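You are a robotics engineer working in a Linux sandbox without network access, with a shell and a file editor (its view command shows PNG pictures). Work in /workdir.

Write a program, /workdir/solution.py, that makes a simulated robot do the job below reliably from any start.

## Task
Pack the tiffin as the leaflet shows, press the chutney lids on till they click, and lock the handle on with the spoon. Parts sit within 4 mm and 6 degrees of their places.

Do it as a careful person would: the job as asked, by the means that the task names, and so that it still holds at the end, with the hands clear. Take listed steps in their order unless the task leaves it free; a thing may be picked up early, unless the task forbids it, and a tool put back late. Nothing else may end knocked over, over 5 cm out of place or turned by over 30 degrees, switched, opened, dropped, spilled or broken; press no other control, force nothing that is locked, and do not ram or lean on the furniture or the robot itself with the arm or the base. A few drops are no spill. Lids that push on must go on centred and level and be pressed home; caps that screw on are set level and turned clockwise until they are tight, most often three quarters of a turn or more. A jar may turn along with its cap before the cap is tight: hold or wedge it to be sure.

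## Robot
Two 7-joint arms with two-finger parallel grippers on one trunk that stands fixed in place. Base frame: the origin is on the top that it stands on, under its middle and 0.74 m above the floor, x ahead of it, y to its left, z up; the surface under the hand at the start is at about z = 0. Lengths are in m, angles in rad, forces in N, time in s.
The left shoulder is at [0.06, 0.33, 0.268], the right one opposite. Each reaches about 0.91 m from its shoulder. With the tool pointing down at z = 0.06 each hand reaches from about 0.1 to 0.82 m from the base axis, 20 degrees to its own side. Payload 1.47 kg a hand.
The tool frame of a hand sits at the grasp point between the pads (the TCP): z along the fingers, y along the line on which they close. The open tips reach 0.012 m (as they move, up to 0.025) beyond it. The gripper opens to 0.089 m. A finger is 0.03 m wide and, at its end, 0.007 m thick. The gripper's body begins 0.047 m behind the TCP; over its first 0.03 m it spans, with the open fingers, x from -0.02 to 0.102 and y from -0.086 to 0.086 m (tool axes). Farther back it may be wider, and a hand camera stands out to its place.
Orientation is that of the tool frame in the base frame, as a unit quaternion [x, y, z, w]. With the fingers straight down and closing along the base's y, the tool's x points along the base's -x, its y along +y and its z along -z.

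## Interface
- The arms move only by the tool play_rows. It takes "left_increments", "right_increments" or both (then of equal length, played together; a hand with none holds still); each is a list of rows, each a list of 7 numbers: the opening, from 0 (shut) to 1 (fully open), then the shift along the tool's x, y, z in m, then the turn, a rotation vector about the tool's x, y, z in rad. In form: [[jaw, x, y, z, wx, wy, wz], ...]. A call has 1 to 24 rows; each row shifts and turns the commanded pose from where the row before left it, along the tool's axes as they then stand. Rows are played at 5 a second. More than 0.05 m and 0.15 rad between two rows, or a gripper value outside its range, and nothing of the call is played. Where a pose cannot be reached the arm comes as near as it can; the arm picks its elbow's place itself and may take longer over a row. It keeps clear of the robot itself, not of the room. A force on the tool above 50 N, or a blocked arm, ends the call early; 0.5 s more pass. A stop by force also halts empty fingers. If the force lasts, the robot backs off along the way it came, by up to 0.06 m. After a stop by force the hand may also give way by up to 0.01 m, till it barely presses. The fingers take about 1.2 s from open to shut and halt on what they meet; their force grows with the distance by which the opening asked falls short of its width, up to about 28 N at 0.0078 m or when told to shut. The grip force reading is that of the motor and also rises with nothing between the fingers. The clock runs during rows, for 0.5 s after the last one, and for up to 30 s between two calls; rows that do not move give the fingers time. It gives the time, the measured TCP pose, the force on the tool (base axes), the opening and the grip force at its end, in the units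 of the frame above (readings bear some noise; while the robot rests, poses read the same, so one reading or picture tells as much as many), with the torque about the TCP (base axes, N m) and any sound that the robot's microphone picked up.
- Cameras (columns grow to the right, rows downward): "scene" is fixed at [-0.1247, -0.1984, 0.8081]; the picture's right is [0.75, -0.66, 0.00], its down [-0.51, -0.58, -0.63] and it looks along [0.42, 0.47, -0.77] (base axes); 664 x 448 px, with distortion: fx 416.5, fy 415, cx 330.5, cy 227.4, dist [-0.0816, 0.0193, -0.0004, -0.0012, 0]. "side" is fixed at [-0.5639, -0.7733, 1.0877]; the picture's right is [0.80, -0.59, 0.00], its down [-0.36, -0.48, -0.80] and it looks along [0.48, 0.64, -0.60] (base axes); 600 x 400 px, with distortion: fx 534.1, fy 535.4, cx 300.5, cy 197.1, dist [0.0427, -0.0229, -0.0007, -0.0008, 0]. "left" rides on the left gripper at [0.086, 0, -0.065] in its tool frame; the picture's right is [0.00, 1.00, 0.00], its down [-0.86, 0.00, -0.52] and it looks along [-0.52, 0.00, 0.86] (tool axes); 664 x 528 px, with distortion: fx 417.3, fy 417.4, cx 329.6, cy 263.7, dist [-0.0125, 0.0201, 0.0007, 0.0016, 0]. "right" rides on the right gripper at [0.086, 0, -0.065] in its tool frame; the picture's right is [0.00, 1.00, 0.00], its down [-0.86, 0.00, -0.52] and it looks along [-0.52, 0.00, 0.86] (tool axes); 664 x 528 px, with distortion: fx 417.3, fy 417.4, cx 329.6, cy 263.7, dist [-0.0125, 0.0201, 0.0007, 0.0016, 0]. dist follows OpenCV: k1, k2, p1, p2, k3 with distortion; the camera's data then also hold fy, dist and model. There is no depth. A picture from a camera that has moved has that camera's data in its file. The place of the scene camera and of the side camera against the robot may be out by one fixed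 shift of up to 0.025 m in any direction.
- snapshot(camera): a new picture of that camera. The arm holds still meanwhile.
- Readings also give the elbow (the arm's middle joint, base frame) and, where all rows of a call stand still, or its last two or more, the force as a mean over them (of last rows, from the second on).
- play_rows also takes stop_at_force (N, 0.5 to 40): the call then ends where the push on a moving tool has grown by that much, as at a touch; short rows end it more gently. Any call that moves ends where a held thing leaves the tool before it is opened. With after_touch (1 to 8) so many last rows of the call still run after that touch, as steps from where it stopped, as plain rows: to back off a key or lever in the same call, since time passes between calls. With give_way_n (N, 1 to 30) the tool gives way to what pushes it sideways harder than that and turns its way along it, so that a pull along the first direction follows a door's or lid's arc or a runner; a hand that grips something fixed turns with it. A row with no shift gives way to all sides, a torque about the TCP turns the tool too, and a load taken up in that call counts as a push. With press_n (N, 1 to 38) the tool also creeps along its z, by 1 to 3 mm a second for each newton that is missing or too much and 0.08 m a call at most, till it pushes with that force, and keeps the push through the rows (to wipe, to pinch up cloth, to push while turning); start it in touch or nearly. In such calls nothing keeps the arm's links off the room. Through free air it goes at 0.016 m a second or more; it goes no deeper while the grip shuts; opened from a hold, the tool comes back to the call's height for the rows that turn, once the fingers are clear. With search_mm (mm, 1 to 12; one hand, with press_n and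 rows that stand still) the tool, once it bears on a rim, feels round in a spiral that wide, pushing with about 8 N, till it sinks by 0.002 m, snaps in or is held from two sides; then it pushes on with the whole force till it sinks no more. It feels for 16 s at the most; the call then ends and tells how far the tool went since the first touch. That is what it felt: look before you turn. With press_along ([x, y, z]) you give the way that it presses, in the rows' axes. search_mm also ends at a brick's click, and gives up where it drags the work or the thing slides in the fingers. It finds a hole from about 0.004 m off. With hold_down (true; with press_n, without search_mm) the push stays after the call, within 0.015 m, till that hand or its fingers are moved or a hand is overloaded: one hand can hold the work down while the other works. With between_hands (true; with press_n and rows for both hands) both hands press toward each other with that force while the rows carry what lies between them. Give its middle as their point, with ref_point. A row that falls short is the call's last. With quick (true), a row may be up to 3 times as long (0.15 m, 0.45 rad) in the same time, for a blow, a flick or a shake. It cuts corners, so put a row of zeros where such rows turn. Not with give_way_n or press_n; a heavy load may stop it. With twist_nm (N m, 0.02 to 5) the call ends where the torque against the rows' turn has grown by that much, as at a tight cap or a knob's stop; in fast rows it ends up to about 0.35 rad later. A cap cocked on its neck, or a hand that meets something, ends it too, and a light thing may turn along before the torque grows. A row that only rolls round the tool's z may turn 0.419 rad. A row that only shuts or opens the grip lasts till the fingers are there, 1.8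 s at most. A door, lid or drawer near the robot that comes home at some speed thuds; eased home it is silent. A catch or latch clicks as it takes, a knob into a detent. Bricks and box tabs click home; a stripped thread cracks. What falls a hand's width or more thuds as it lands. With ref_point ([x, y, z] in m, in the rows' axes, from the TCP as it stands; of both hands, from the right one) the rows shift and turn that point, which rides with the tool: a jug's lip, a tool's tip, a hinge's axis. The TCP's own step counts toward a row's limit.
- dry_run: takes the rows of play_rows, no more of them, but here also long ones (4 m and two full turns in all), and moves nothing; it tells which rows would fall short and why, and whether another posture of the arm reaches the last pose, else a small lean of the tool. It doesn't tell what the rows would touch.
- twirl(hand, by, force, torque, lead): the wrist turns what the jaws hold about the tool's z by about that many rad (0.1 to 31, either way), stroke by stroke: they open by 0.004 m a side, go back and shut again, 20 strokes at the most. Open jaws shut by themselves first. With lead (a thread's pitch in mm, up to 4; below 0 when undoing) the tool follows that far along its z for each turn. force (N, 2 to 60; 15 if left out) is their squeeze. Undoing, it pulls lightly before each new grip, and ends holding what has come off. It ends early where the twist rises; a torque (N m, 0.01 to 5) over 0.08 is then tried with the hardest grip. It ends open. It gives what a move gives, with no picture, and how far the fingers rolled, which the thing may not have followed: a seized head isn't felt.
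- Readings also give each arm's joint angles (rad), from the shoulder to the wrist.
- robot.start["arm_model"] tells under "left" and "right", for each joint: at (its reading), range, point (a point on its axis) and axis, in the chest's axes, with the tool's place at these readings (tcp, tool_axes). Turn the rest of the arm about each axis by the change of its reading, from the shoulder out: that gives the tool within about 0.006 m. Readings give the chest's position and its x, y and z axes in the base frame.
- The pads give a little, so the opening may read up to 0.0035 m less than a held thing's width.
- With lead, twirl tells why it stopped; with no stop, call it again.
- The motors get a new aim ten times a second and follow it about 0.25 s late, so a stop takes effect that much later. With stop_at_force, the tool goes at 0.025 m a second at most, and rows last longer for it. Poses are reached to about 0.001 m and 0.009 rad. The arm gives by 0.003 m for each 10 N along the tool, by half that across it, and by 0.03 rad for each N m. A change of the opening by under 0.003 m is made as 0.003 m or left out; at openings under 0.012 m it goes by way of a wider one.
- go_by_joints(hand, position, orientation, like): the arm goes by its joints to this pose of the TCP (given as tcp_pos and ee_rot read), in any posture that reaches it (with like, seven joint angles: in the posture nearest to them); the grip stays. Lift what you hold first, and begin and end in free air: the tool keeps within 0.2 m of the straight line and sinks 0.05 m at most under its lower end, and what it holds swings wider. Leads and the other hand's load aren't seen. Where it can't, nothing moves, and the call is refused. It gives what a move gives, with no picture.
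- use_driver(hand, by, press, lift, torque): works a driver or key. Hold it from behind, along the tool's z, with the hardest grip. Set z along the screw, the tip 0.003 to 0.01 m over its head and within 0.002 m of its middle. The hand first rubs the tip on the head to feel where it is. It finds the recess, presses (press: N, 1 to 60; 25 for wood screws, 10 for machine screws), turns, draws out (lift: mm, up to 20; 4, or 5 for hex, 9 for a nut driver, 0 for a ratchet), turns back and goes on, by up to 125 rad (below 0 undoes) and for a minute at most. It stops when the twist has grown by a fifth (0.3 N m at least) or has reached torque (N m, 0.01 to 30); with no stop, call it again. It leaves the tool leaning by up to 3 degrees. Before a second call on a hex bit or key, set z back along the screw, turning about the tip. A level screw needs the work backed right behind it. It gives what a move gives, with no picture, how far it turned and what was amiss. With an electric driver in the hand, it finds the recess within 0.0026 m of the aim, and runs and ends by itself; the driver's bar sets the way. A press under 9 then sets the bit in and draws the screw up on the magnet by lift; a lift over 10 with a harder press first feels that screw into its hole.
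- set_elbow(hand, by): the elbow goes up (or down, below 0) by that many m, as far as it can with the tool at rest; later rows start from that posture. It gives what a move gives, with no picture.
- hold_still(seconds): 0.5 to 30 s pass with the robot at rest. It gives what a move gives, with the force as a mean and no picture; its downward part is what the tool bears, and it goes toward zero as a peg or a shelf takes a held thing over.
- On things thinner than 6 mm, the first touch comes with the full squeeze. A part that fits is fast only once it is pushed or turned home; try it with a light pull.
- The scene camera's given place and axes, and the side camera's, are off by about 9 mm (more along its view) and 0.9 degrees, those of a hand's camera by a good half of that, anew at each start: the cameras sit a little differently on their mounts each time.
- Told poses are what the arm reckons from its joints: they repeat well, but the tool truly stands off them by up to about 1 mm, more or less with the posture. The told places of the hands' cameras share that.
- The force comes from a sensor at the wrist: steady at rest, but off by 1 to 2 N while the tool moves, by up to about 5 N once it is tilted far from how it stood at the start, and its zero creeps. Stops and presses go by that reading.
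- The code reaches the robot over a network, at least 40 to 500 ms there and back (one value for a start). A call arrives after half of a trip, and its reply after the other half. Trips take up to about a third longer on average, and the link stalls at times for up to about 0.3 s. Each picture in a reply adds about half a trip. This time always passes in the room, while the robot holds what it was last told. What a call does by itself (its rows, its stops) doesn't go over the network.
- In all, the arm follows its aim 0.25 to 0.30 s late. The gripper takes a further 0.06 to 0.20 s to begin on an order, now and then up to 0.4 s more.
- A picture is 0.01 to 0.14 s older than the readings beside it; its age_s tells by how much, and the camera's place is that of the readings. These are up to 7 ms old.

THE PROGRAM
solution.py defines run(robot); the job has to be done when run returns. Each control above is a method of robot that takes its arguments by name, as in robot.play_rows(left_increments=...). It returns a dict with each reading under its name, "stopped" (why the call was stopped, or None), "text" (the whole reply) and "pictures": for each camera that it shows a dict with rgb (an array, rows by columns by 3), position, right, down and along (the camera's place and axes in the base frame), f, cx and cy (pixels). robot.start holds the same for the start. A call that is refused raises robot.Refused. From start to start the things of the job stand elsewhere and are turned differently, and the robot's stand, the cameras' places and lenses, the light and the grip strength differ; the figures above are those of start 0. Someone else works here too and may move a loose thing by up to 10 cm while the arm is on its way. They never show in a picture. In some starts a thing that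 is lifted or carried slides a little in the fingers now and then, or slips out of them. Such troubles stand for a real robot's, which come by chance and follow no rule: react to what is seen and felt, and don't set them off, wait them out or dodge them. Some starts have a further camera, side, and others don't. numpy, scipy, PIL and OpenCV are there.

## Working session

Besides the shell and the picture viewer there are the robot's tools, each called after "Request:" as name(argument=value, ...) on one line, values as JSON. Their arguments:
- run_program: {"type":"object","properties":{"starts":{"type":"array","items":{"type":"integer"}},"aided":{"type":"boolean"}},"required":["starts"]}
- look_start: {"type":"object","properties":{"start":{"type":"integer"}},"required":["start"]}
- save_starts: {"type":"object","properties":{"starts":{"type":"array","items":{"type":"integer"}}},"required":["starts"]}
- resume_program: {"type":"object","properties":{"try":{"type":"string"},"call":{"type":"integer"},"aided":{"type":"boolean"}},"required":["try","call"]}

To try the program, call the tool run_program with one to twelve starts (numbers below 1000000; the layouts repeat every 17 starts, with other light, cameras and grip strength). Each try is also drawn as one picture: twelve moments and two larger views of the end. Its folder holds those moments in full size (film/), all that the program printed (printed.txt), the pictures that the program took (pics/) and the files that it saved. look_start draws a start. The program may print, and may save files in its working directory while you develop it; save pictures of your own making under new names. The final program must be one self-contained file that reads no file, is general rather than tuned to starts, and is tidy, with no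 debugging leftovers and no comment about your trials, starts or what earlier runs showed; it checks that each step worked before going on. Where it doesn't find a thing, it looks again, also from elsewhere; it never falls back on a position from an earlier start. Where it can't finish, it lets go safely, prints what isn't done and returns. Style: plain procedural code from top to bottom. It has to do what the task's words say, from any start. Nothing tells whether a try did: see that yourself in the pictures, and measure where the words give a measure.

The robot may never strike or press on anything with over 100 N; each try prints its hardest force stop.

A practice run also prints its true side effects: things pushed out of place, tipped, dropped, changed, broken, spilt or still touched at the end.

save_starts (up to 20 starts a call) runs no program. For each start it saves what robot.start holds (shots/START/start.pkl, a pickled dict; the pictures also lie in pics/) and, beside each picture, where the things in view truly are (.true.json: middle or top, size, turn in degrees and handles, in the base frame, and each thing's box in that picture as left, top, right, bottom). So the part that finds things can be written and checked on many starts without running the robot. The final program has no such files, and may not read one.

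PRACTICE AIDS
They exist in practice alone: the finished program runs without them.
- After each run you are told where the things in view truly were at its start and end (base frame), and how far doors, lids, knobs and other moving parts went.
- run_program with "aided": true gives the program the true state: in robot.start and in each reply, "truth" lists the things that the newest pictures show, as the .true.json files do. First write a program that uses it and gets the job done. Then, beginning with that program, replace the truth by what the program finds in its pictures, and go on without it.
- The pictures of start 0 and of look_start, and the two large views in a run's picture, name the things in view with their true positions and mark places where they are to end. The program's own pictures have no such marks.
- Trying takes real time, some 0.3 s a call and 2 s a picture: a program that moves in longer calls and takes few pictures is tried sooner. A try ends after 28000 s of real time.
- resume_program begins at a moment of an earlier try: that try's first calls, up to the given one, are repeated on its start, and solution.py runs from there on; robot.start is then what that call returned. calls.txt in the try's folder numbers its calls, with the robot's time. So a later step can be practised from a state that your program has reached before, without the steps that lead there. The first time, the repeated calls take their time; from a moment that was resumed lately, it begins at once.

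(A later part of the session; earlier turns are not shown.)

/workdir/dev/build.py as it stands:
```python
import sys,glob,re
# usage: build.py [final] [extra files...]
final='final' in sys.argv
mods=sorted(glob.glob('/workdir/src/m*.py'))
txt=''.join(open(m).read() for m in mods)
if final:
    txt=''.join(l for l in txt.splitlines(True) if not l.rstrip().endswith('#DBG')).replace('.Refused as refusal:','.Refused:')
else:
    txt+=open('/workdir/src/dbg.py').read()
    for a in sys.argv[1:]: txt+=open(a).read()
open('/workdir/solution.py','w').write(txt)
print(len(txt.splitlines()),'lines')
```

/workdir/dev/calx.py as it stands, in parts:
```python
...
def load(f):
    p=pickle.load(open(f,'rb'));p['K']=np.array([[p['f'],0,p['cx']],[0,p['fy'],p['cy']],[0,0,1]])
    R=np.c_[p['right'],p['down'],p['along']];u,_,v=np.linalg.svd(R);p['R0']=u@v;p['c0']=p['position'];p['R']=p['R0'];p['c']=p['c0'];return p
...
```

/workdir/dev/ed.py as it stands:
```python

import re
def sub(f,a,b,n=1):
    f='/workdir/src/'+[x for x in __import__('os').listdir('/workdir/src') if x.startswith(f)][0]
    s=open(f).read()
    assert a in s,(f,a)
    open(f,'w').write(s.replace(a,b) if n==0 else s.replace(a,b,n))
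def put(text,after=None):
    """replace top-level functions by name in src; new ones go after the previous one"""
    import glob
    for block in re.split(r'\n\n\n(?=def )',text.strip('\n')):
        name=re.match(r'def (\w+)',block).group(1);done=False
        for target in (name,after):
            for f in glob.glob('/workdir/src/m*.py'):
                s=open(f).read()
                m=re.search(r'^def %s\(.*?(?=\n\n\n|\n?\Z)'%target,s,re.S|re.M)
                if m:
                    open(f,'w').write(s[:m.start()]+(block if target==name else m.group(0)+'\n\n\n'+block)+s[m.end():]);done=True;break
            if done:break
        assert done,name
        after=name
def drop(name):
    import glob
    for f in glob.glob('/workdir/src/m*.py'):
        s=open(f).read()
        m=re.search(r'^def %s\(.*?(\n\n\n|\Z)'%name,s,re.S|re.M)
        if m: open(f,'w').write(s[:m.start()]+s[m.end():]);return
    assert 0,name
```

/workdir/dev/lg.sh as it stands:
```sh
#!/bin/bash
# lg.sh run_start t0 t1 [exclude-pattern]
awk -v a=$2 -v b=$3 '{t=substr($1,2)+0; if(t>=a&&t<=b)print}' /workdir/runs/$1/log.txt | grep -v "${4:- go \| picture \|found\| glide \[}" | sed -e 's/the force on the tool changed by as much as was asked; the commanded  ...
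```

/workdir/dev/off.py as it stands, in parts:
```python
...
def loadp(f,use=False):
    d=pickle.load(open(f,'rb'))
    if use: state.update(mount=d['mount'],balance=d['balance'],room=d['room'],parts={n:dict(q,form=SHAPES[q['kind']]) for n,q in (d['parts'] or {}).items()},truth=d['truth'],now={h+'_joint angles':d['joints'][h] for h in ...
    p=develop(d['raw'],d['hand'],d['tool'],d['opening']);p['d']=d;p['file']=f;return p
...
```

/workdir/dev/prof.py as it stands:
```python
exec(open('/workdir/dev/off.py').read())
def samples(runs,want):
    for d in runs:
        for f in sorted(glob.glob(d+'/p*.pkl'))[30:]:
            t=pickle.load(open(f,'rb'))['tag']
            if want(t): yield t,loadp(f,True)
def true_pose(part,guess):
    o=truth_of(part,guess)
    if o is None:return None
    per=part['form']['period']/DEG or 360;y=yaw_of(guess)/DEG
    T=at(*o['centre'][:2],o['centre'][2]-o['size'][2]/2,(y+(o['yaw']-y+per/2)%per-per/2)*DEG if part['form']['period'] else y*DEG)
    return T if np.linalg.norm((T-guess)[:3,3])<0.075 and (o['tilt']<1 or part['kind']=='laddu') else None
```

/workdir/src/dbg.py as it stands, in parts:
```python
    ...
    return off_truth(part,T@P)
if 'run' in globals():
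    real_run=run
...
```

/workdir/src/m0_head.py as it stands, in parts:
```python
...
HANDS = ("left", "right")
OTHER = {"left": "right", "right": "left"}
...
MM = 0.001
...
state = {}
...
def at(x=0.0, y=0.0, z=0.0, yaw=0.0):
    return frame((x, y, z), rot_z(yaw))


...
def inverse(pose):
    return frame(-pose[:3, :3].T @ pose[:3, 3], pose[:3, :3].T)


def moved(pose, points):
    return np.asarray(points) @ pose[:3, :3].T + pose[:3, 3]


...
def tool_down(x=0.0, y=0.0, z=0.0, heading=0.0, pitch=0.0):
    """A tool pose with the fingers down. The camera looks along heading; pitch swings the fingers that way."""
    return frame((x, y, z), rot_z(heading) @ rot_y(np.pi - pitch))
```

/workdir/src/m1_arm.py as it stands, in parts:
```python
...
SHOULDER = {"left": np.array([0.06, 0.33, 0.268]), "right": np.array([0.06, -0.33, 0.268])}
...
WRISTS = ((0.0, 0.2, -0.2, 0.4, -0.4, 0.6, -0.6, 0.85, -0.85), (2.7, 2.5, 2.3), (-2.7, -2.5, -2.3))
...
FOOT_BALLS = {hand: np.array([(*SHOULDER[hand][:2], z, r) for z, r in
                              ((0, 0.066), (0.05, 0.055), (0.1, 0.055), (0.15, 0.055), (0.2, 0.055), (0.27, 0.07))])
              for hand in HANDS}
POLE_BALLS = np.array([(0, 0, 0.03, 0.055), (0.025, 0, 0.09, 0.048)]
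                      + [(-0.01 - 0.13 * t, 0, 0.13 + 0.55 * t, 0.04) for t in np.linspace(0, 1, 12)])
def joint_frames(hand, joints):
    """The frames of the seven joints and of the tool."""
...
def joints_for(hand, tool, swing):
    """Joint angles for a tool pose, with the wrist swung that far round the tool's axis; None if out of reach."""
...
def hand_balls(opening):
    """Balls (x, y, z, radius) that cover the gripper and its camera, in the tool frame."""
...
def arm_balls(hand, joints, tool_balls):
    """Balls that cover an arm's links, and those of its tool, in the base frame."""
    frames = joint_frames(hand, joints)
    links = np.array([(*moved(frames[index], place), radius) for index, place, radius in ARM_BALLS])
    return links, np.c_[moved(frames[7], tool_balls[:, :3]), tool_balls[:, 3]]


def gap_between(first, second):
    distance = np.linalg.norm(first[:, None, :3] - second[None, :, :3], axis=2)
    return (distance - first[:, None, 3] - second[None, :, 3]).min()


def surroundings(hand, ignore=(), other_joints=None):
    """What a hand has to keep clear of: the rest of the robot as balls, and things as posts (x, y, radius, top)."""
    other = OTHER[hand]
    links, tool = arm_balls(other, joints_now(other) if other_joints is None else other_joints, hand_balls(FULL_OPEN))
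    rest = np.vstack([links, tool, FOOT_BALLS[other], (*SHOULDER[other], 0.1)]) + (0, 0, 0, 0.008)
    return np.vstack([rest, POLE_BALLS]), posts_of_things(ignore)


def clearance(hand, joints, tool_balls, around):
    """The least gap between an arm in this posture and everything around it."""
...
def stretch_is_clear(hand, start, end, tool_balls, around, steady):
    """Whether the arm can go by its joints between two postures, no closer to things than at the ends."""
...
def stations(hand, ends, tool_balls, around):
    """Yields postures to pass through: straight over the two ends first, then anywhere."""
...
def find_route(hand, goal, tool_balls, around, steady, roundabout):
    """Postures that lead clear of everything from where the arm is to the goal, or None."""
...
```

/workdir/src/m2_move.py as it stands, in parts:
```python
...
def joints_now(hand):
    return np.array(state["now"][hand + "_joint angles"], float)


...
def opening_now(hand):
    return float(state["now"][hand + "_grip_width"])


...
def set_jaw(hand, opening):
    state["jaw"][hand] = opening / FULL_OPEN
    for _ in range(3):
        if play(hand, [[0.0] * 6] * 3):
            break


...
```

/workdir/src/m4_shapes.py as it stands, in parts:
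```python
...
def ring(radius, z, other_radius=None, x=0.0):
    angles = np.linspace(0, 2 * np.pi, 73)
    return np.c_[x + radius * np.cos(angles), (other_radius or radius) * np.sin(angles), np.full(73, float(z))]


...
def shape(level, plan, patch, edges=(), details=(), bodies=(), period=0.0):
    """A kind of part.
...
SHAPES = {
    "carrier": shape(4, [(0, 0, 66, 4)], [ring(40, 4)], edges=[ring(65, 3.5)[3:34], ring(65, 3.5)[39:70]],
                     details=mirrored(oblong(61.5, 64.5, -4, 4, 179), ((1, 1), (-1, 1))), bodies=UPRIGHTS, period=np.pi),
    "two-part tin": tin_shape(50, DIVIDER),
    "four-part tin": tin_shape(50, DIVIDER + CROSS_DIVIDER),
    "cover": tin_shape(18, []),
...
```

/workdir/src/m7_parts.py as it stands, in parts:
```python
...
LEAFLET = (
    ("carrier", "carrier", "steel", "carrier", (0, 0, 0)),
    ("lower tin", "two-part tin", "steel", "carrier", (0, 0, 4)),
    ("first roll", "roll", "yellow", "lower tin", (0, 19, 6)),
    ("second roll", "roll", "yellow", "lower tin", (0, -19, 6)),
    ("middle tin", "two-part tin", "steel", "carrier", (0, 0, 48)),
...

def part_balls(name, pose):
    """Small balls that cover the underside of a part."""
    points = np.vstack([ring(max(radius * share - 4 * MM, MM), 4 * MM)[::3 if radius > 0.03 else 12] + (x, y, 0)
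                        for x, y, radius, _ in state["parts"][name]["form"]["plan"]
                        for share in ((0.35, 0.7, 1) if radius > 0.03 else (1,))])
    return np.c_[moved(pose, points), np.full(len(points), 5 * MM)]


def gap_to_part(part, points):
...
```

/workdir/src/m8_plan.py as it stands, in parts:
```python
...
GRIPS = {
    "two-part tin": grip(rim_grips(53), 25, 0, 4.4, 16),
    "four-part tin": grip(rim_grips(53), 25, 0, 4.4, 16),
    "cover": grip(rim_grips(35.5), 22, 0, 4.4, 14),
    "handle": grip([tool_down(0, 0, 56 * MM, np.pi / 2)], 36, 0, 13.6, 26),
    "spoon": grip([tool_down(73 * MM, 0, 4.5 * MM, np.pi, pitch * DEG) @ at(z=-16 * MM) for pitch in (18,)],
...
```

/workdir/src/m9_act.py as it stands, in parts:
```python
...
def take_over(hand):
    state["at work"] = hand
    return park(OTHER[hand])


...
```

```bash
cd /workdir && for s in 17 18 20 21 22; do echo == $s; dev/lg.sh 015_start$s 0 2000 | grep -v "track carrier" | tail -9 | cut -c1-200; done; echo == 19; dev/lg.sh 015_start19 160 270 | cut -c1-200
```

```text
== 17
[586.2] plan green pot 3.8 left [ 1.9855 0.5572 -0.7812 1.8635 -2.6553 -0.9217 1.2384] [-0.8987 -0.5968 0.4267 2.5281 -2.8872 -1.1791 2.5125] False
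[593.1] plan green pot 3.8 left [ 1.9756 0.5575 -0.781 1.863 -2.6552 -0.9219 -2.1747] [-0.8987 -0.5968 0.4267 2.5281 -2.8872 -1.1791 2.5125] False
[604.2] plan green pot 4.0 left [ 1.9749 0.559 -0.7804 1.8607 -2.6546 -0.9229 -2.4361] [-0.8987 -0.5968 0.4267 2.5281 -2.8872 -1.1791 2.5125] False
[609.5] plan green pot 4.0 left [ 1.9764 0.5625 -0.779 1.8554 -2.6534 -0.9252 2.8038] [-0.8987 -0.5968 0.4267 2.5281 -2.8872 -1.1791 2.5125] False
[617.5] plan green pot 4.1 left [ 2.2234 0.5052 -1.1478 1.6915 -2.6602 -1.2634 -0.5998] [-0.8987 -0.5968 0.4267 2.5281 -2.8872 -1.1791 2.5125] False
[631.8] track green pot 0.78 moved [-1.1 1.4 0. -0. -0. -0. ] true [ 0.2 -0.4 0.3] y0.0 t0/0
[639.2] grip green pot 0.0384 9.6 [0. 0.3 0. ]
[648.3] ! no route left [ 2.262 0.543 -1.23 1.707 -2.604 -1.278 -0.656] [-0.8987 -0.5968 0.4267 2.5281 -2.8872 -1.1791 2.5125]
[651.3] ! FAILED green pot [ 433.3 -103.8 135.9] y0.0 t0/0
== 18
[338.1] ! first roll r seen [0. 1.4 1.6] true [0.3 0.1 0. ] y1.0 t0/0
[338.1] plan second roll 4.6 left [-0.22 0.2619 1.3579 2.3861 2.7555 -0.7368 -2.025 ] [ 0.8547 -0.5846 -0.4397 2.5357 2.8822 -1.1581 -0.8585] False
[353.8] track lower tin 0.96 moved [-0.1 -0.2 0.2 0. 0. 2. ] true [-0.6 -0.6 -0.7] y-0.1 t0/0
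[353.8] track first roll 0.68 moved [ 0.2 0.3 1.1 -0. 0. 3.4] true [-0.6 -3.2 -3.4] y0.4 t0/0
[362.3] track second roll 0.83 moved [-0.2 -0.5 0. 0. -0. -1.6] true [ 0.6 -0.4 0.1] y-0.3 t0/0
[369.4] said play_rows stopped in row 3 (left hand): the held thing left the tool; the commanded pose is now the measured one
[370.7] grip second roll 0.0232 0.8 [0.1 0.4 0.5]
[373.7] ! no route left [-0.25 0.316 1.414 2.389 2.681 -0.757 -1.946] [ 0.8547 -0.5846 -0.4397 2.5357 2.8822 -1.1581 -0.8585]
[377.1] ! FAILED second roll [-0.3 36.5 -0.7] y0.9 t0/0
== 20
[434.0] lowered middle tin 0 -0.2 [ 0. 0. -0.7]
[453.1] track middle tin 0.92 moved [-0.8 0.4 0.1 -0. -0. -2.2] true [ 0.3 -0.3 -0.6] y-0.2 t0/0
[453.1] ! middle tin l seen [-0.8 0.4 0.1] true [-1. 0. -0.] y0.0 t0/0
[453.1] plan red pot 3.8 right [ 1.9547 -0.492 -0.3973 2.8868 2.8649 -0.7331 -2.1185] [ 0.1948 0.5663 1.0818 1.5881 2.6279 -1.301 1.3148] False
[471.7] track middle tin 0.93 moved [ 0.1 -0. 0.2 -0. -0. 0.1] true [-1. 0.3 -0.5] y-0.3 t0/0
[481.9] track red pot 0.8 moved [ 0.5 0.4 0. -0. -0. 0. ] true [-0.5 -0.2 0.3] y0.0 t0/0
[489.4] grip red pot 0.0389 7.4 [ 0.1 -0.2 3.3]
[492.7] ! no route right [ 1.974 -0.503 -0.401 2.889 2.852 -0.742 -2.091] [ 0.1948 0.5663 1.0818 1.5881 2.6279 -1.301 1.3148]
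[495.3] ! FAILED red pot [ 201.4 -245.6 5.5] y0.0 t0/0
== 21
[47.3] room [np.float64(0.684), np.float64(0.6080000000000013), [(np.float64(0.496), np.float64(-0.904), np.float64(-0.4439999999999996)), (np.float64(0.496), np.float64(-0.09999999999999931), np.floa
[105.9] mount left [-2.42 3.73 4.25 -4.43 0.16 -4.43] 15 98 2802 0.8910361049901123
[158.8] mount right [ -1.68 4.58 -13.75 1.03 2.09 -8.01] 15 92 1998 0.8258622558010648
[158.8] plan lower tin 0.8 right [ 1.1775 0.6807 0. 1.4081 -0. 1.0528 -0.1497] [ 1.4412 0.0288 0. 1.9611 -0. 1.1517 -1.8733] False
[210.6] track lower tin 0.86 moved [ 0.7 1.2 -0. 0. 0. -3.5] true [ 0.5 0. -0.6] y0.2 t0/0
[218.8] grip lower tin 0.0043 26.1 [-0.3 -0.3 0.3]
[224.2] said go_by_joints the left upper arm leant on something, up to 5 N
[230.3] ! FAILED lower tin [120.7 74.9 305.7] y21.2 t28/0
== 22
[290.9] hold first roll 0.66 off grip [-0.5 -0.8 0.3 -0. -2.5 1.2] true [ 0.5 0.4 -0.3] y-0.0 t1/0 0.0243
[290.9] track lower tin 0.92 moved [-0.3 0.2 -0. 0. -0. 2.5] true [-0.4 -0.9 0.2] y-0.1 t0/0
[299.9] hold first roll 0.72 off grip [ 0.1 -0.1 1.1 -0. -10.6 -2.5] true [0.8 0.8 0.1] y0.1 t1/1 0.0243
[299.9] track lower tin 0.8 moved [-0.5 0. -0. 0. -0. 2.3] true [ 0. -0.9 0.2] y-0.2 t0/0
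[304.6] lowered first roll 0 0.7 [ 0.2 -0.5 -0.5]
[323.8] track lower tin 0.96 moved [ 0.8 -0.2 -0.1 -0. -0. -1. ] true [-0.7 -0.7 0.1] y0.0 t0/0
[323.8] track first roll 0.69 moved [-0.8 -1.5 0.5 -0. 0. 0.9] true [-0.7 -2. 0.6] y-0.0 t31/0
[323.8] ! first roll r seen [-0.8 -1.5 0.5] true [-0.7 -2.7 1. ] y0.0 t31/0
[323.8] plan second roll inf None None None False
== 19
[176.9] track carrier 0.76 moved [-0.5 0.3 -1.2 0. 0. -1. ] true [-0.2 -0.5 1.3] y0.2 t0/0
[183.8] track lower tin 0.76 moved [-0.2 0.4 -0. 0. 0. -0.1] true [-0.1 -1.5 0.5] y0.1 t0/0
[190.7] grip lower tin 0.0043 26.7 [ 0. 0.3 -0.3]
[202.2] hold lower tin 0.81 off grip [-1.5 1.3 -0.6 8.9 -2.7 -8.2] true [ 0.9 -0.1 1.6] y-0.4 t0/1 0.0043
[206.9] said play_rows stopped in row 12 (left hand): FORCE
[206.9] glide stop [ -0.4 -0.8 161.2] [0.3 0.1 0.9]
[206.9] lowered lower tin 0 165.2 [0.3 0.1 0.9]
[224.5] REBASE [-0.7 1.7 0.6]
[228.4] said play_rows stopped in row 12 (left hand): FORCE
[228.4] glide stop [ 0.4 -0.4 2.3] [-0.2 0.4 -0.1]
[228.4] lowered lower tin 1 -1.2 [-0.2 0.4 -0.1]
[238.5] REBASE [ 0.5 -2. -0.2]
[248.6] track carrier 0.1 moved [-0.2 -2.2 0.1 0. -0. 25. ] true [-65.1 66.2 1.2] y5.7 t0/0
[248.6] track lower tin 0.86 moved [ 0.7 0.3 -1.2 0. 0. -26.2] true [ 0.5 -0.3 1. ] y0.7 t3/0
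[248.6] ! lower tin l ['carrier'] seen [ 0.7 0.3 -1.2] true [ 59.8 -70.4 -1. ] y-8.0 t3/0
[248.6] plan first roll 2.9 right [ 0.9675 -0.0273 -0. 2.4959 0. 0.6729 0.9124] [1.2448 0.4238 0. 1.4943 0. 1.2235 0.8374] False
[264.7] track carrier 0.08 moved [ 0.2 -2.1 0. -0. -0. 12.7] true [-66.3 65.3 1.3] y6.4 t0/0
[264.7] track lower tin 0.86 moved [-0.1 -1.6 0.6 0. 0. -7.5] true [0.6 1.2 0.4] y1.1 t3/0
```

```bash
cd /workdir && dev/lg.sh 015_start21 218 231 "xxx" | cut -c1-200; grep -h "refused" runs/015*/log.txt | cut -c1-100 | sed 's/  */ /g' | awk '{k=$3$4$5$6$7$8$9$10$11; if(k!=l)print; l=k}'; cat > /tmp/v.py <<'EOF'
exec(open('/workdir/dev/prof.py').read())
f=sorted(glob.glob('/workdir/runs/015_start21/p*.pkl'))[-1]
p=loadp(f,True);print(p['d']['joints'])
for s,g,n in ((17,[-0.8987,-0.5968,0.4267,2.5281,-2.8872,-1.1791,2.5125],'green pot'),(18,[0.8547,-0.5846,-0.4397,2.5357,2.8822,-1.1581,-0.8585],'second roll'),(20,[0.1948,0.5663,1.0818,1.5881,2.6279,-1.301,1.3148],'red pot')):
    p=loadp(sorted(glob.glob(f'/workdir/runs/015_start{s}/p*.pkl'))[-1],True);h=p['hand'];state['chance']=np.random.default_rng(0);g=np.array(g)
    tb=np.vstack([hand_balls(p['opening']),part_balls(n,inverse(GRIPS[state['parts'][n]['kind']]['tools'][0]))]);ar=surroundings(h,(n,))
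    S=[j for j in stations(h,(joints_now(h),g),tb,ar) if j is not None]
    print(s,len(S),joint_frames(h,g)[7][:3,3],clearance(h,g,tb,ar),clearance(h,joints_now(h),tb,ar),[[sum(stretch_is_clear(h,e,j,tb,ar,st) for j in S) for st in (True,False)] for e in (joints_now(h),g)])
EOF
python3 /tmp/v.py; ls runs/015_start21/film
```

```text
[218.8] grip lower tin 0.0043 26.1 [-0.3 -0.3 0.3]
[222.1] glide [305.2 257.4 113.6] [ 0.1 0.5 -0.4 -1.9 -4. -0.5] [-0.5 -0.1 -0.6] 0.0043
[224.2] said go_by_joints the left upper arm leant on something, up to 5 N
[224.2] go right [ 1.39 0.02 -0.06 1.81 -0. 1.31 -0.26] 0.067 None
[224.2] refused right [ 1.4412 0.0288 0. 1.9611 -0. 1.1517 -1.8733] it found no way there; nothing moved
[228.2] go right [ 1.33 0.38 -0. 1.15 0. 1.61 -2.44] 0.111 None
[228.2] refused right [ 1.4412 0.0288 0. 1.9611 -0. 1.1517 -1.8733] it found no way there; nothing moved
[228.2] refused right [ 1.3864 0.0907 0. 1.8596 0. 1.1912 -2.7611] it found no way there; nothing moved
[230.3] picture 33 right failed
[230.3] ! FAILED lower tin [120.7 74.9 305.7] y21.2 t28/0
[562.1] refused left [ 2.0821 0.5232 -0.9163 1.8338 -2.6594 -1.0252 -0.5998] it found no way ther
[565.0] refused left [ 1.9845 0.5508 -0.7839 1.8735 -2.6576 -0.9175 -0.5998] it found no way ther
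[572.2] refused left [ 1.9766 0.556 -0.7817 1.8654 -2.6557 -0.9209 -1.9129] it found no way ther
[579.3] refused left [ 1.9777 0.5624 -0.779 1.8554 -2.6534 -0.9251 2.5433] it found no way ther
[588.6] refused left [ 1.9855 0.5572 -0.7812 1.8635 -2.6553 -0.9217 1.2384] it found no way ther
[595.5] refused left [ 1.9756 0.5575 -0.781 1.863 -2.6552 -0.9219 -2.1747] it found no way ther
[606.6] refused left [ 1.9749 0.559 -0.7804 1.8607 -2.6546 -0.9229 -2.4361] it found no way ther
[606.6] refused left [ 2.3522 0.4051 -1.1533 2.0271 -2.7093 -0.9951 -2.4203] it found no way ther
[609.5] refused left [ 1.9749 0.559 -0.7804 1.8607 -2.6546 -0.9229 -2.4361] it found no way ther
[611.9] refused left [ 1.9764 0.5625 -0.779 1.8554 -2.6534 -0.9252 2.8038] it found no way ther
[262.1] refused right [ 1.2792 0.7822 0. 0.8573 -0. 1.5021 -2.4313] it found no way the
[330.1] refused right [ 1.2807 0.7795 0. 0.8628 -0. 1.4993 -2.4213] it found no way the
[81.6] refused left [ 0.0107 -1.5388 0.2848 2.8431 0.701 1.7634 -1.8714] it found no way there
[224.2] refused right [ 1.4412 0.0288 0. 1.9611 -0. 1.1517 -1.8733] it found no way the
[228.2] refused right [ 1.3864 0.0907 0. 1.8596 0. 1.1912 -2.7611] it found no way the
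{'left': array([-0.492, -0.595, -0.003,  2.197, -0.003,  1.539,  0.009]), 'right': array([ 1.253,  0.382,  0.11 ,  1.14 , -0.044,  1.62 , -2.421])}
17 328 [0.227  0.3632 0.229 ] 0.03175675002368347 0.023163530116555912 [[70, 321], [150, 209]]
18 329 [0.2307 0.305  0.223 ] 0.016974503935975282 0.027741141239864247 [[47, 261], [164, 190]]
20 277 [0.3218 0.0073 0.229 ] 0.030016481388432825 0.013729142715565704 [[146, 191], [83, 182]]
00_0s.png
01_18s.png
02_29s.png
03_47s.png
04_62s.png
05_83s.png
06_94s.png
07_113s.png
08_126s.png
09_152s.png
10_204s.png
11_231s.png
```

```bash
cd /workdir && dev/lg.sh 015_start21 158 212 "xxx" | cut -c1-130; python3 -c "
import cv2,numpy as np
a=cv2.imread('runs/015_start21/film.png');print(a.shape)
h=a.shape[0];cv2.imwrite('pics/a.png',a[int(h*0.55):])"
```

```text
[158.8] picture 29 right 
[158.8] mount right [ -1.68 4.58 -13.75 1.03 2.09 -8.01] 15 92 1998 0.8258622558010648
[158.8] found spoon 0.95 [ 0.4594 -0.1314 0.0163] -90.1
[158.8] found cover 0.94 [0.4059 0.2687 0.0007] 85.3
[158.8] found lower tin 0.86 [0.2481 0.2724 0.0006] 76.0
[158.8] found first laddu 0.85 [ 0.2749 -0.1701 0.0047] -0.0
[158.8] found handle 0.85 [0.3154 0.1271 0.0009] 175.0
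[158.8] found second laddu 0.85 [ 0.2897 -0.2302 0.0049] 0.0
[158.8] found third laddu 0.84 [ 0.2296 -0.2452 0.0051] 0.0
[158.8] found red lid 0.83 [ 0.3867 -0.1677 0.0004] -0.0
[158.8] found fourth laddu 0.83 [ 0.2144 -0.185 0.0049] 0.0
[158.8] found upper tin 0.83 [0.3697 0.4415 0.0006] 6.7
[158.8] found first roll 0.82 [ 0.2161 -0.0619 0.0041] 11.9
[158.8] found green pot 0.81 [ 0.3834 -0.0947 -0.0004] 0.0
[158.8] found second roll 0.8 [ 0.2305 -0.1201 0.0037] 16.9
[158.8] found middle tin 0.79 [0.1436 0.4853 0.0012] 63.8
[158.8] found carrier 0.78 [0.1321 0.0903 0.0003] 9.9
[158.8] found green lid 0.75 [0.4066 0.0095 0.0003] 0.0
[158.8] found red pot 0.75 [ 0.5584 -0.2721 -0.0004] -0.0
[158.8] plan lower tin 0.8 right [ 1.1775 0.6807 0. 1.4081 -0. 1.0528 -0.1497] [ 1.4412 0.0288 0. 1.9611 -0. 1.1517 -1.8733] False
[192.8] go right [ 1.4 -0.16 0. 2.16 0. 1.14 -0.34] 0.041 None
[194.1] picture 30 right inspect
[199.3] go right [ 1.4 -0.15 -0. 2.15 -0. 1.14 2.8 ] 0.067 None
[200.7] picture 31 right inspect
[200.7] track carrier 0.78 moved [ 0.6 -0.8 0. 0. -0. -1.6] true [-1. -0.5 0.2] y0.2 t0/0
[208.2] go right [ 1.18 0.68 0. 1.41 -0. 1.05 -0.15] 0.023 None
[209.3] glide [304.2 258.5 109.6] [-0.4 -0.2 0.3 -0.7 -5.6 3. ] [0. 0. 0.5] 0.0251
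[210.6] picture 32 right pick lower tin
[210.6] track lower tin 0.86 moved [ 0.7 1.2 -0. 0. 0. -3.5] true [ 0.5 0. -0.6] y0.2 t0/0
(1000, 1280, 3)
```

View /workdir/pics/a.png

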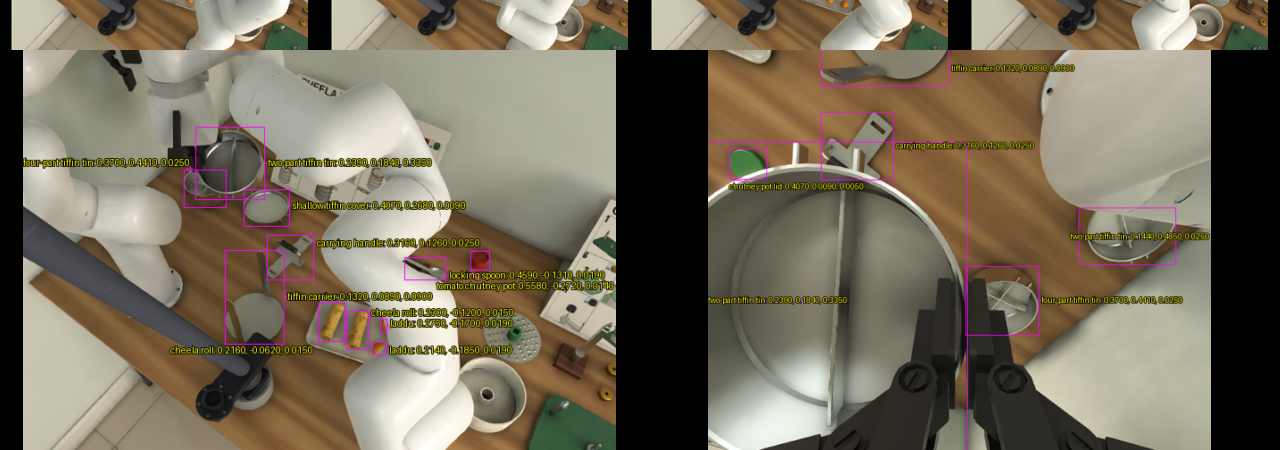

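```bash
cd /workdir && python3 - <<'EOF'
exec(open('dev/ed.py').read())
put('''
def part_balls(name, pose):
    """Small balls that cover the underside and the upper edges of a part."""
    points = np.vstack([ring(max(radius * share - 4 * MM, MM), z)[::4 if radius * share > 0.05 else 12] + (x, y, 0)
                        for x, y, radius, top in state["parts"][name]["form"]["plan"]
                        for share, z in [(1, 4 * MM)] + [(0.5, 4 * MM)] * int(radius > 0.03) + [(1, top)] * int(top > 0.04)])
    return np.c_[moved(pose, points), np.full(len(points), 5 * MM)]
''')
sub('dbg',"if 'run' in globals():","""def restore(robot,f):
    d=pickle.loads(f) if isinstance(f,bytes) else pickle.load(open(f,'rb'))
    state.update({"robot": robot, "now": dict(robot.start), "refused": [], "at work": d['hand'], "measured by": d['hand'], "mount": d['mount'], "balance": d['balance'],"jaw": d['jaw'], "heard": [], "chance": np.random.default_rng(0),'aim':d['aims'],'room':d['room'],'parked':d['parked'],'truth':d['truth'],'calls':d['calls'],'parts':{n:dict(q,form=SHAPES[q['kind']]) for n,q in d['parts'].items()}})
    for n,k,t,h,p in LEAFLET:state['parts'][n]['place']=at(*np.multiply(p,MM))
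if 'run' in globals():""")
s=open('dev/build.py').read()
s=s.replace("for a in sys.argv[1:]: txt+=open(a).read()","""for a in sys.argv[1:]:
        if a.endswith('.pkl'):
            import pickle,zlib
            d=pickle.load(open(a,'rb'));d.pop('raw');print('resume at call',d['calls'],d['tag']);txt+='import zlib\\nSAVED=zlib.decompress(%r)\\n'%zlib.compress(pickle.dumps(d))
        else: txt+=open(a).read()""")
open('dev/build.py','w').write(s)
EOF
cat > dev/x_self.py <<'EOF'
def run(robot):
    restore(robot,SAVED);rng=np.random.default_rng(1);D=[]
    global go_to_posture
    g0=go_to_posture
    def go_to_posture(h,j):
        a=joints_now(h);n=state['calls'];ok=g0(h,j);D.append((h,a,j,joints_now(h),joints_now(OTHER[h]),state['calls']>n,opening_now(h)));return ok
    for h in HANDS:
        take_over(h);set_jaw(h,0.04)
        for wrist,N in zip(WRISTS,(130,60,60)):
            n=0
            while n<N:
                ar=surroundings(h);tb=hand_balls(0.04)
                j=joints_for(h,tool_down(rng.uniform(0.04,0.33),rng.uniform(-0.35,0.42),rng.uniform(0.08,0.33),rng.uniform(0,6.3),rng.choice([0,0,0.3])),rng.choice(wrist))
                if j is None or clearance(h,j,tb,ar)<0.006:continue
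                l,t=arm_balls(h,j,tb)
                if min(gap_between(np.vstack([l,t]),ar[0]),gap_between(t,FOOT_BALLS[h]))>0.07:continue
                r=find_route(h,j,tb,ar,False,False);n+=1
                if r: all(go_to_posture(h,q) for q in r)
            pickle.dump(D,open('self.pkl','wb'))
    print(len(D),sum(d[5] for d in D))
EOF
python3 dev/build.py runs/014_start23/p031.pkl dev/x_self.py
```

```text
resume at call 109 inspect
1585 lines
```

Request:
resume_program(try="014_start23", call=109, aided=true)

```text
start 23: the program ran to its end; ended at 2231 s after 784 calls; force stops 0; side effects: none; picture: runs/016_start23/film.png
truly, at the start (base frame, m): tiffin carrier middle [0.302, 0.028, 0.09], turned -90.0 degrees; two-part tiffin tin middle [0.295, 0.191, 0.025], turned -83.0 degrees; two-part tiffin tin middle [0.221, 0.397, 0.025], turned 75.0 degrees; four-part tiffin tin middle [0.45, 0.295, 0.025], turned -87.0 degrees; shallow tiffin cover middle [0.449, 0.105, 0.009], turned -84.0 degrees; carrying handle middle [0.464, -0.041, 0.025], turned 0.0 degrees; locking spoon middle [0.493, -0.269, 0.019], turned -96.0 degrees; cheela roll middle [0.299, -0.133, 0.015], turned -2.0 degrees; cheela roll middle [0.299, -0.193, 0.015], turned 3.0 degrees; laddu middle [0.268, -0.252, 0.019], turned 90.0 degrees; laddu middle [0.268, -0.314, 0.019], turned 160.0 degrees; laddu middle [0.33, -0.252, 0.019], turned -130.0 degrees; laddu middle [0.33, -0.314, 0.019], turned -60.0 degrees; mint chutney pot middle [0.156, 0.0, 0.014], turned 48.0 degrees; tomato chutney pot middle [0.424, -0.21, 0.014], turned 34.0 degrees; chutney pot lid middle [0.603, -0.352, 0.005], turned 105.0 degrees
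truly, at the end (base frame, m): tiffin carrier middle [0.302, 0.028, 0.09], turned -90.0 degrees; two-part tiffin tin middle [0.295, 0.191, 0.025], turned -83.0 degrees; two-part tiffin tin middle [0.221, 0.397, 0.025], turned 75.0 degrees; four-part tiffin tin middle [0.45, 0.295, 0.025], turned -87.0 degrees; shallow tiffin cover middle [0.449, 0.105, 0.009], turned -84.0 degrees; carrying handle middle [0.464, -0.041, 0.025], turned 0.0 degrees; locking spoon middle [0.493, -0.269, 0.019], turned -96.0 degrees; cheela roll middle [0.299, -0.133, 0.015], turned -2.0 degrees; cheela roll middle [0.299, -0.193, 0.015], turned 3.0 degrees; laddu middle [0.268, -0.252, 0.019], turned 90.0 degrees; laddu middle [0.268, -0.314, 0.019], turned 160.0 degrees; laddu middle [0.33, -0.252, 0.019], turned -130.0 degrees; laddu middle [0.33, -0.314, 0.019], turned -60.0 degrees; mint chutney pot middle [0.156, 0.0, 0.014], turned 48.0 degrees; tomato chutney pot middle [0.424, -0.21, 0.014], turned 34.0 degrees; chutney pot lid middle [0.603, -0.352, 0.005], turned 105.0 degrees
782 726
```

```bash
cd /workdir && grep -h "said" runs/016*/log.txt | cut -c1-150 | head; grep -c "no route" runs/016*/log.txt; cat > /tmp/v.py <<'EOF'
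exec(open('/workdir/dev/prof.py').read())
D=pickle.load(open('/workdir/runs/016_start23/self.pkl','rb'))
def feats(h,j,oj,op):
    l,t=arm_balls(h,j,hand_balls(op));ol,ot=arm_balls(OTHER[h],oj,hand_balls(.088))
    mine={'up':l[:2],'fore':l[2:4],'wr':l[4:],'fing':t[[0,1,2,3,4,5,7,8,9,10,11,12]],'body':t[[6,13,14,15,18]],'cam':t[16:18]}
    oth={'pole':POLE_BALLS[2:],'base':POLE_BALLS[:2],'osh':np.array([(*SHOULDER[OTHER[h]],0.1)]),'ofoot':FOOT_BALLS[OTHER[h]],'oarm':np.vstack([ol,ot]),'foot':FOOT_BALLS[h][:5],'sh':FOOT_BALLS[h][5:],'own':l[:1]}
    return {(a,b):gap_between(x,y) for a,x in mine.items() for b,y in oth.items() if not (a in('up',) and b in('foot','sh','own')) and not (a=='fore' and b=='own')}
ok={}
for h,a,j,e,oj,acc,op in D:
    if acc:
        for k,v in feats(h,e,oj,op).items():ok.setdefault(k,[]).append(v)
print({k[0]+'-'+k[1]:[int(x*1000) for x in sorted(v)[:3]] for k,v in ok.items() if min(v)<0.06})
print('dev',np.percentile([abs(d[2]-d[3]).max() for d in D if d[5]],[50,90,99,100]))
seen=set()
for h,a,j,e,oj,acc,op in D:
    if not acc and tuple(j) not in seen:
        seen.add(tuple(j));later=any(d[5] and (d[2]==j).all() for d in D)
        f=feats(h,j,oj,op);print(h[0],j.round(1),joint_frames(h,j)[7][:3,3].round(2),'L' if later else '',[(k[0]+'-'+k[1],int(v*1000)) for k,v in sorted(f.items(),key=lambda x:x[1])[:2]])
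EOF
python3 /tmp/v.py | sed 's/  */ /g'
```

```text
[241.9]  said go_by_joints the left forearm leant on something, up to 38 N
[241.9]  said go_by_joints stops so far: 1
[241.9]  said go_by_joints stopped (left hand): the arm was blocked; the commanded pose is now the measured one
[243.3]  said go_by_joints the left forearm leant on something, up to 40 N
[243.3]  said go_by_joints stops so far: 2
[243.3]  said go_by_joints stopped (left hand): the arm was blocked (forearm on something outside); the commanded pose is now the measured one
[244.5]  said go_by_joints the left forearm leant on something, up to 32 N
[244.5]  said go_by_joints stops so far: 3
[244.5]  said go_by_joints stopped (left hand): the arm was blocked; the commanded pose is now the measured one
[246.9]  said go_by_joints the left forearm leant on something, up to 6 N
0
{'up-pole': [1, 11, 12], 'fore-pole': [7, 12, 13], 'fore-oarm': [22, 40, 68], 'fore-sh': [40, 40, 42], 'wr-pole': [4, 11, 16], 'wr-osh': [19, 23, 40], 'wr-ofoot': [48, 52, 70], 'wr-oarm': [11, 14, 16], 'wr-sh': [9, 10, 12], 'fing-pole': [11, 14, 15], 'fing-base': [12, 15, 16], 'fing-osh': [21, 24, 27], 'fing-ofoot': [50, 53, 56], 'fing-oarm': [38, 53, 58], 'fing-foot': [25, 30, 30], 'fing-sh': [7, 9, 9], 'body-pole': [11, 24, 28], 'body-base': [40, 44, 48], 'body-osh': [34, 34, 36], 'body-oarm': [15, 25, 36], 'body-foot': [36, 38, 45], 'body-sh': [8, 13, 13], 'cam-pole': [13, 13, 17], 'cam-base': [13, 21, 21], 'cam-osh': [22, 27, 28], 'cam-ofoot': [49, 55, 57], 'cam-oarm': [39, 43, 44], 'cam-foot': [29, 42, 45], 'cam-sh': [10, 14, 19]}
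dev [0.0248 0.0737 0.2617 3.6712]
l [ 0.7 0.5 0.7 1.7 -0.3 1.1 -1.7] [ 0.24 -0.21 0.18] [('cam-osh', 22), ('cam-ofoot', 52)]
l [-0.3 -0.3 1.5 1.8 0.6 1.2 1.8] [ 0.11 -0.19 0.31] [('body-oarm', 26), ('fing-osh', 29)]
l [-0.6 -1.7 0.3 2.8 0.4 2. -1. ] [0.16 0.29 0.25] [('body-sh', 7), ('fing-sh', 25)]
l [ 0.6 0.4 0.8 1.9 -0. 1. 1.2] [ 0.13 -0.17 0.14] [('body-osh', 31), ('fing-osh', 32)]
l [1.3 0.6 0. 1.6 0. 0.9 2. ] [ 0.21 -0.26 0.09] [('body-osh', 19), ('wr-osh', 25)]
l [-0.4 -1.4 0.6 2.7 0.6 1.8 2.6] [0.22 0.2 0.24] [('fore-pole', 31), ('cam-sh', 32)]
l [ 1.3 0.2 -0. 1.6 -0. 1.3 -1.6] [ 0.23 -0.19 0.26] [('cam-osh', 43), ('cam-oarm', 60)]
l [ 0.7 0.5 0.8 2. -0.4 1.2 0.2] [ 0.16 -0.12 0.09] [('wr-osh', 24), ('body-osh', 42)]
l [ 1.4 0.3 0. 2.1 -0. 0.8 2.7] [ 0.14 -0.17 0.1 ] [('body-osh', 30), ('wr-oarm', 42)]
l [ 1.6 -0. -0. 2.2 -0. 1. -2. ] [ 0.06 -0.12 0.19] [('wr-oarm', 14), ('cam-pole', 20)]
l [ 0.8 0.2 0.7 2.1 -0. 1.2 0.5] [ 0.07 -0.1 0.14] [('wr-oarm', 15), ('cam-osh', 44)]
l [ 0.4 0.7 1.3 1.5 -0.6 1.5 -1.9] [ 0.2 -0.21 0.27] [('fing-osh', 34), ('body-osh', 49)]
l [ 1.2 0.1 0. 2. -0. 1.1 -1.1] [ 0.22 -0.13 0.22] [('cam-osh', 43), ('cam-ofoot', 73)]
l [ 0.4 0.7 1.3 1.5 -0.7 1.5 -2. ] [ 0.21 -0.22 0.26] [('fing-osh', 24), ('body-osh', 41)]
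l [ 0.7 0.7 0.8 1.6 2.6 -1.1 2.9] [ 0.2 -0.11 0.13] [('wr-oarm', 46), ('wr-osh', 47)]
l [ 0.8 0.7 0.9 1.6 2.6 -1.1 0.4] [ 0.18 -0.11 0.14] [('wr-oarm', 32), ('wr-osh', 42)]
l [ 0.8 1.2 1.1 1. 2.2 -1.4 2.7] [ 0.26 -0.18 0.1 ] [('wr-osh', 45), ('cam-osh', 66)]
l [ 0.9 0.9 0.9 1.2 2.4 -1.3 1.6] [ 0.21 -0.16 0.13] [('wr-osh', 20), ('wr-oarm', 45)]
l [-1. -0.7 0.7 2.8 -2.6 -1. 1.1] [0.21 0.32 0.15] [('body-sh', 31), ('fing-foot', 33)]
l [-0.9 -0.5 0.5 2.5 -2.9 -1.1 -0.1] [0.25 0.36 0.22] [('cam-sh', 18), ('cam-foot', 69)]
l [-1.2 -0.6 0.8 2.8 -2.6 -0.9 1.4] [0.22 0.34 0.12] [('body-sh', 49), ('body-foot', 55)]
l [-0.5 -0.6 0.6 2.8 -2.8 -1. 0.5] [0.2 0.27 0.15] [('body-sh', 28), ('fing-foot', 33)]
l [ 1.9 0.8 -1. 1.4 -2.1 -1.4 -1.7] [ 0.1 -0.19 0.2 ] [('up-pole', 13), ('fore-pole', 14)]
l [-0. -0.5 0.5 2.9 -2.7 -0.7 1.6] [0.15 0.24 0.09] [('body-sh', 9), ('fing-foot', 16)]
l [-0.2 -0.7 0.8 2.7 -2.6 -1. -2.3] [0.16 0.19 0.15] [('fing-foot', 41), ('body-sh', 45)]
l [ 2. 0.7 -0.8 1.6 -2.6 -1.1 0.7] [ 0.12 -0.12 0.13] [('fore-pole', 9), ('wr-oarm', 27)]
l [ 0.2 -0.7 0.3 2.6 -2.9 -1.2 -1.6] [0.16 0.22 0.22] [('fing-sh', 9), ('body-sh', 19)]
l [ 0.3 -0.5 0.8 2.9 -2.6 -0.7 -2. ] [0.09 0.19 0.08] [('fing-foot', 27), ('body-sh', 32)]
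l [-1.2 -0.9 0.5 2.6 -2.8 -1.4 -2.2] [0.2 0.34 0.26] [('fing-sh', 8), ('body-sh', 28)]
l [-0.4 -0.8 0.6 2.7 -2.7 -1.2 -1.8] [0.17 0.23 0.21] [('fing-sh', 18), ('body-sh', 22)]
l [ 1.8 0.8 -0.8 1.5 -2.5 -1.1 2. ] [ 0.17 -0.14 0.09] [('up-pole', 25), ('cam-osh', 39)]
l [-0.3 -0.7 0.6 2.5 -2.8 -1.3 0.1] [0.2 0.21 0.25] [('cam-sh', 54), ('fing-sh', 68)]
l [-0.1 -0.8 0.6 2.4 -2.7 -1.4 -0.1] [0.13 0.17 0.28] [('cam-sh', 59), ('cam-own', 65)]
r [ 1.9 0.1 -0.3 1.8 -0.2 1.4 -1. ] [0.12 0.13 0.28] [('cam-osh', 42), ('wr-oarm', 50)]
r [ 0.6 -1.5 0.2 2.7 0.2 1.9 -0.5] [ 0.09 -0.24 0.29] [('fing-sh', 12), ('body-sh', 31)]
r [-0.1 -1.7 0.6 2.9 0.6 1.8 -1.2] [ 0.15 -0.21 0.19] [('body-sh', 23), ('wr-sh', 59)]
r [ 2.2 0.3 -0.7 2.1 0.3 0.8 -2.2] [0.08 0.17 0.11] [('body-osh', 19), ('fore-pole', 20)]
r [ 0.2 0.5 1.3 1.8 -0.3 1. 2.5] [0.15 0.23 0.26] [('fing-osh', 18), ('body-osh', 33)]
r [-0.5 -1.7 0.5 2.8 0.8 1.7 2.4] [ 0.24 -0.22 0.25] [('cam-sh', 20), ('fore-pole', 32)]
r [ 0.6 -1.5 0.6 2.7 0.6 1.8 2.7] [ 0.05 -0.15 0.24] [('cam-sh', 17), ('body-sh', 67)]
r [-0.7 -0.8 0.4 2.5 -2.9 -1.4 2.1] [ 0.19 -0.31 0.28] [('fing-sh', 36), ('body-sh', 43)]
r [-0.1 -0.7 1.1 2.7 -2.7 -0.8 1.2] [ 0.16 -0.19 0.1 ] [('fing-foot', 47), ('body-foot', 62)]
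r [-1. -0.8 0.8 2.5 -2.6 -1.3 -0.2] [ 0.25 -0.27 0.24] [('cam-sh', 51), ('up-pole', 57)]
r [-0.2 -0.7 0. 2.6 -2.8 -1.2 -1.7] [ 0.2 -0.27 0.23] [('fing-sh', 16), ('body-sh', 24)]
r [-0.9 -0.6 0.7 2.8 -2.6 -0.9 0.9] [ 0.21 -0.29 0.12] [('fing-foot', 30), ('body-sh', 38)]
r [-1.2 -0.6 0.7 2.9 -2.6 -0.8 0.1] [ 0.2 -0.34 0.1 ] [('body-sh', 26), ('fing-foot', 32)]
r [-0.7 -0.6 1.5 1.8 -2.5 -1.5 0.9] [0.17 0.02 0.29] [('fore-pole', 37), ('up-pole', 64)]
r [-0.4 -0.5 0.4 2.8 -2.9 -0.8 1.7] [ 0.19 -0.31 0.12] [('body-sh', 19), ('body-foot', 22)]
r [-0.9 -0.7 0.5 2.5 -2.8 -1.3 -1.4] [ 0.22 -0.32 0.24] [('cam-sh', 29), ('body-sh', 49)]
r [-0.2 -0.5 0.6 2.9 -2.7 -0.7 0.7] [ 0.16 -0.25 0.09] [('fing-foot', 8), ('body-sh', 16)]
r [ 0.8 0.8 1.2 1.7 2.4 -1.2 0.6] [0.05 0.1 0.15] [('wr-oarm', 26), ('cam-pole', 31)]
r [ 0.8 0.6 1.3 1.5 2.5 -1.2 0.1] [0.05 0.16 0.28] [('wr-oarm', 25), ('fing-osh', 39)]
r [ 0.9 0.7 1. 1.3 2.5 -1.4 -1.2] [0.11 0.14 0.21] [('fing-osh', 26), ('wr-oarm', 31)]
r [ 1. 0.6 0.9 1.7 2.6 -1.1 -2.4] [0.06 0.11 0.16] [('cam-osh', 21), ('wr-oarm', 21)]
```

```bash
cd /workdir && cat >> /tmp/v.py <<'EOF'
print('XXX')
for i,(h,a,j,e,oj,acc,op) in enumerate(D):
    if acc and abs(j-e).max()>0.2:
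        f=feats(h,e,oj,op);print(i,h[0],a.round(2),j.round(2),e.round(2),[(k[0]+'-'+k[1],int(v*1000)) for k,v in sorted(f.items(),key=lambda x:x[1])[:2]])
        if i<30:print([F[:3,3].round(3) for F in joint_frames(h,e)[3:]])
EOF
python3 /tmp/v.py | sed -n '/XXX/,$p' | sed 's/  */ /g'
```

```text
XXX
20 l [ 0.38 -1.09 0.32 2.78 -0.01 1.55 -1.19] [ 1.09 -0.08 0.38 2.6 0.55 0.44 1.95] [ 0.4 -1.05 0.32 2.77 0.01 1.51 -1.08] [('fing-sh', 50), ('body-sh', 63)]
[array([-0.158, 0.404, 0.456]), array([0.136, 0.214, 0.474]), array([0.136, 0.214, 0.474]), array([0.205, 0.203, 0.373]), array([0.212, 0.245, 0.229])]
21 l [ 0.4 -1.05 0.32 2.77 0.01 1.51 -1.08] [ 0.63 -0.52 0.42 2.51 0.23 1.13 -1.6 ] [ 0.43 -0.99 0.32 2.74 0.02 1.48 -1.12] [('fing-sh', 63), ('body-sh', 76)]
[array([-0.145, 0.406, 0.47 ]), array([0.141, 0.203, 0.477]), array([0.141, 0.203, 0.477]), array([0.209, 0.187, 0.375]), array([0.217, 0.226, 0.231])]
61 l [ 0.08 0.67 1.36 2.22 -0.83 0.95 -1.52] [ 1.46 -0.04 -0.1 2.11 0. 1.07 -2.11] [ 1.2 -0.04 0.16 2.1 0.01 1.07 -2.12] [('wr-oarm', 57), ('fing-osh', 62)]
70 l [ 0.22 -1.4 0.33 2.66 0.51 1.6 2.57] [ 0.78 -0.49 0.44 2.31 0.21 1.29 -2.58] [ 0.32 -1.16 0.38 2.56 0.46 1.53 1.09] [('fing-sh', 113), ('body-sh', 132)]
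117 l [ 0.69 0.2 0.76 2.16 -0.27 1.03 -1.7 ] [ 1.44 -0.05 -0.04 2.12 0. 1.07 -1.89] [ 1.18 -0.05 0.22 2.12 0.02 1.06 -1.9 ] [('wr-oarm', 45), ('fing-osh', 56)]
211 l [ 0. 0.34 1.35 2.34 -0.48 0.78 2.59] [ 1.33 -0.01 -0. 2.32 0. 0.83 2.24] [ 1.07 -0.01 0.26 2.33 0.01 0.82 2.23] [('fing-base', 86), ('wr-pole', 94)]
229 l [ 0.71 -0.55 0.38 2.23 0.2 1.43 -2.75] [ 0.32 -1.13 0.22 2.44 0.21 1.82 1.91] [ 0.49 -0.89 0.29 2.36 0.2 1.66 0.01] [('fing-sh', 148), ('body-sh', 166)]
263 l [ 0.22 -0.74 -0.24 2.52 2.88 -1.37 1.23] [ 0.83 -0.43 -0.74 2.37 2.83 -1.12 0.78] [ 0.23 -0.68 -0.28 2.49 2.9 -1.32 1.11] [('cam-sh', 25), ('body-sh', 49)]
279 l [ 0.38 -0.55 -0.26 2.35 2.91 -1.31 -1.1 ] [ 0.51 -0.46 -0.62 2.52 2.84 -1.02 1.24] [ 0.33 -0.48 -0.37 2.43 2.92 -1.16 -0.02] [('cam-sh', 35), ('body-sh', 88)]
339 l [ 0.32 0.3 1.04 2.3 2.75 -0.73 2.07] [ 0.67 -0.54 -0.51 2.42 2.87 -1.21 -1.76] [ 0.52 -0.44 -0.27 2.41 2.9 -1.16 -1.45] [('fing-sh', 69), ('body-sh', 85)]
```

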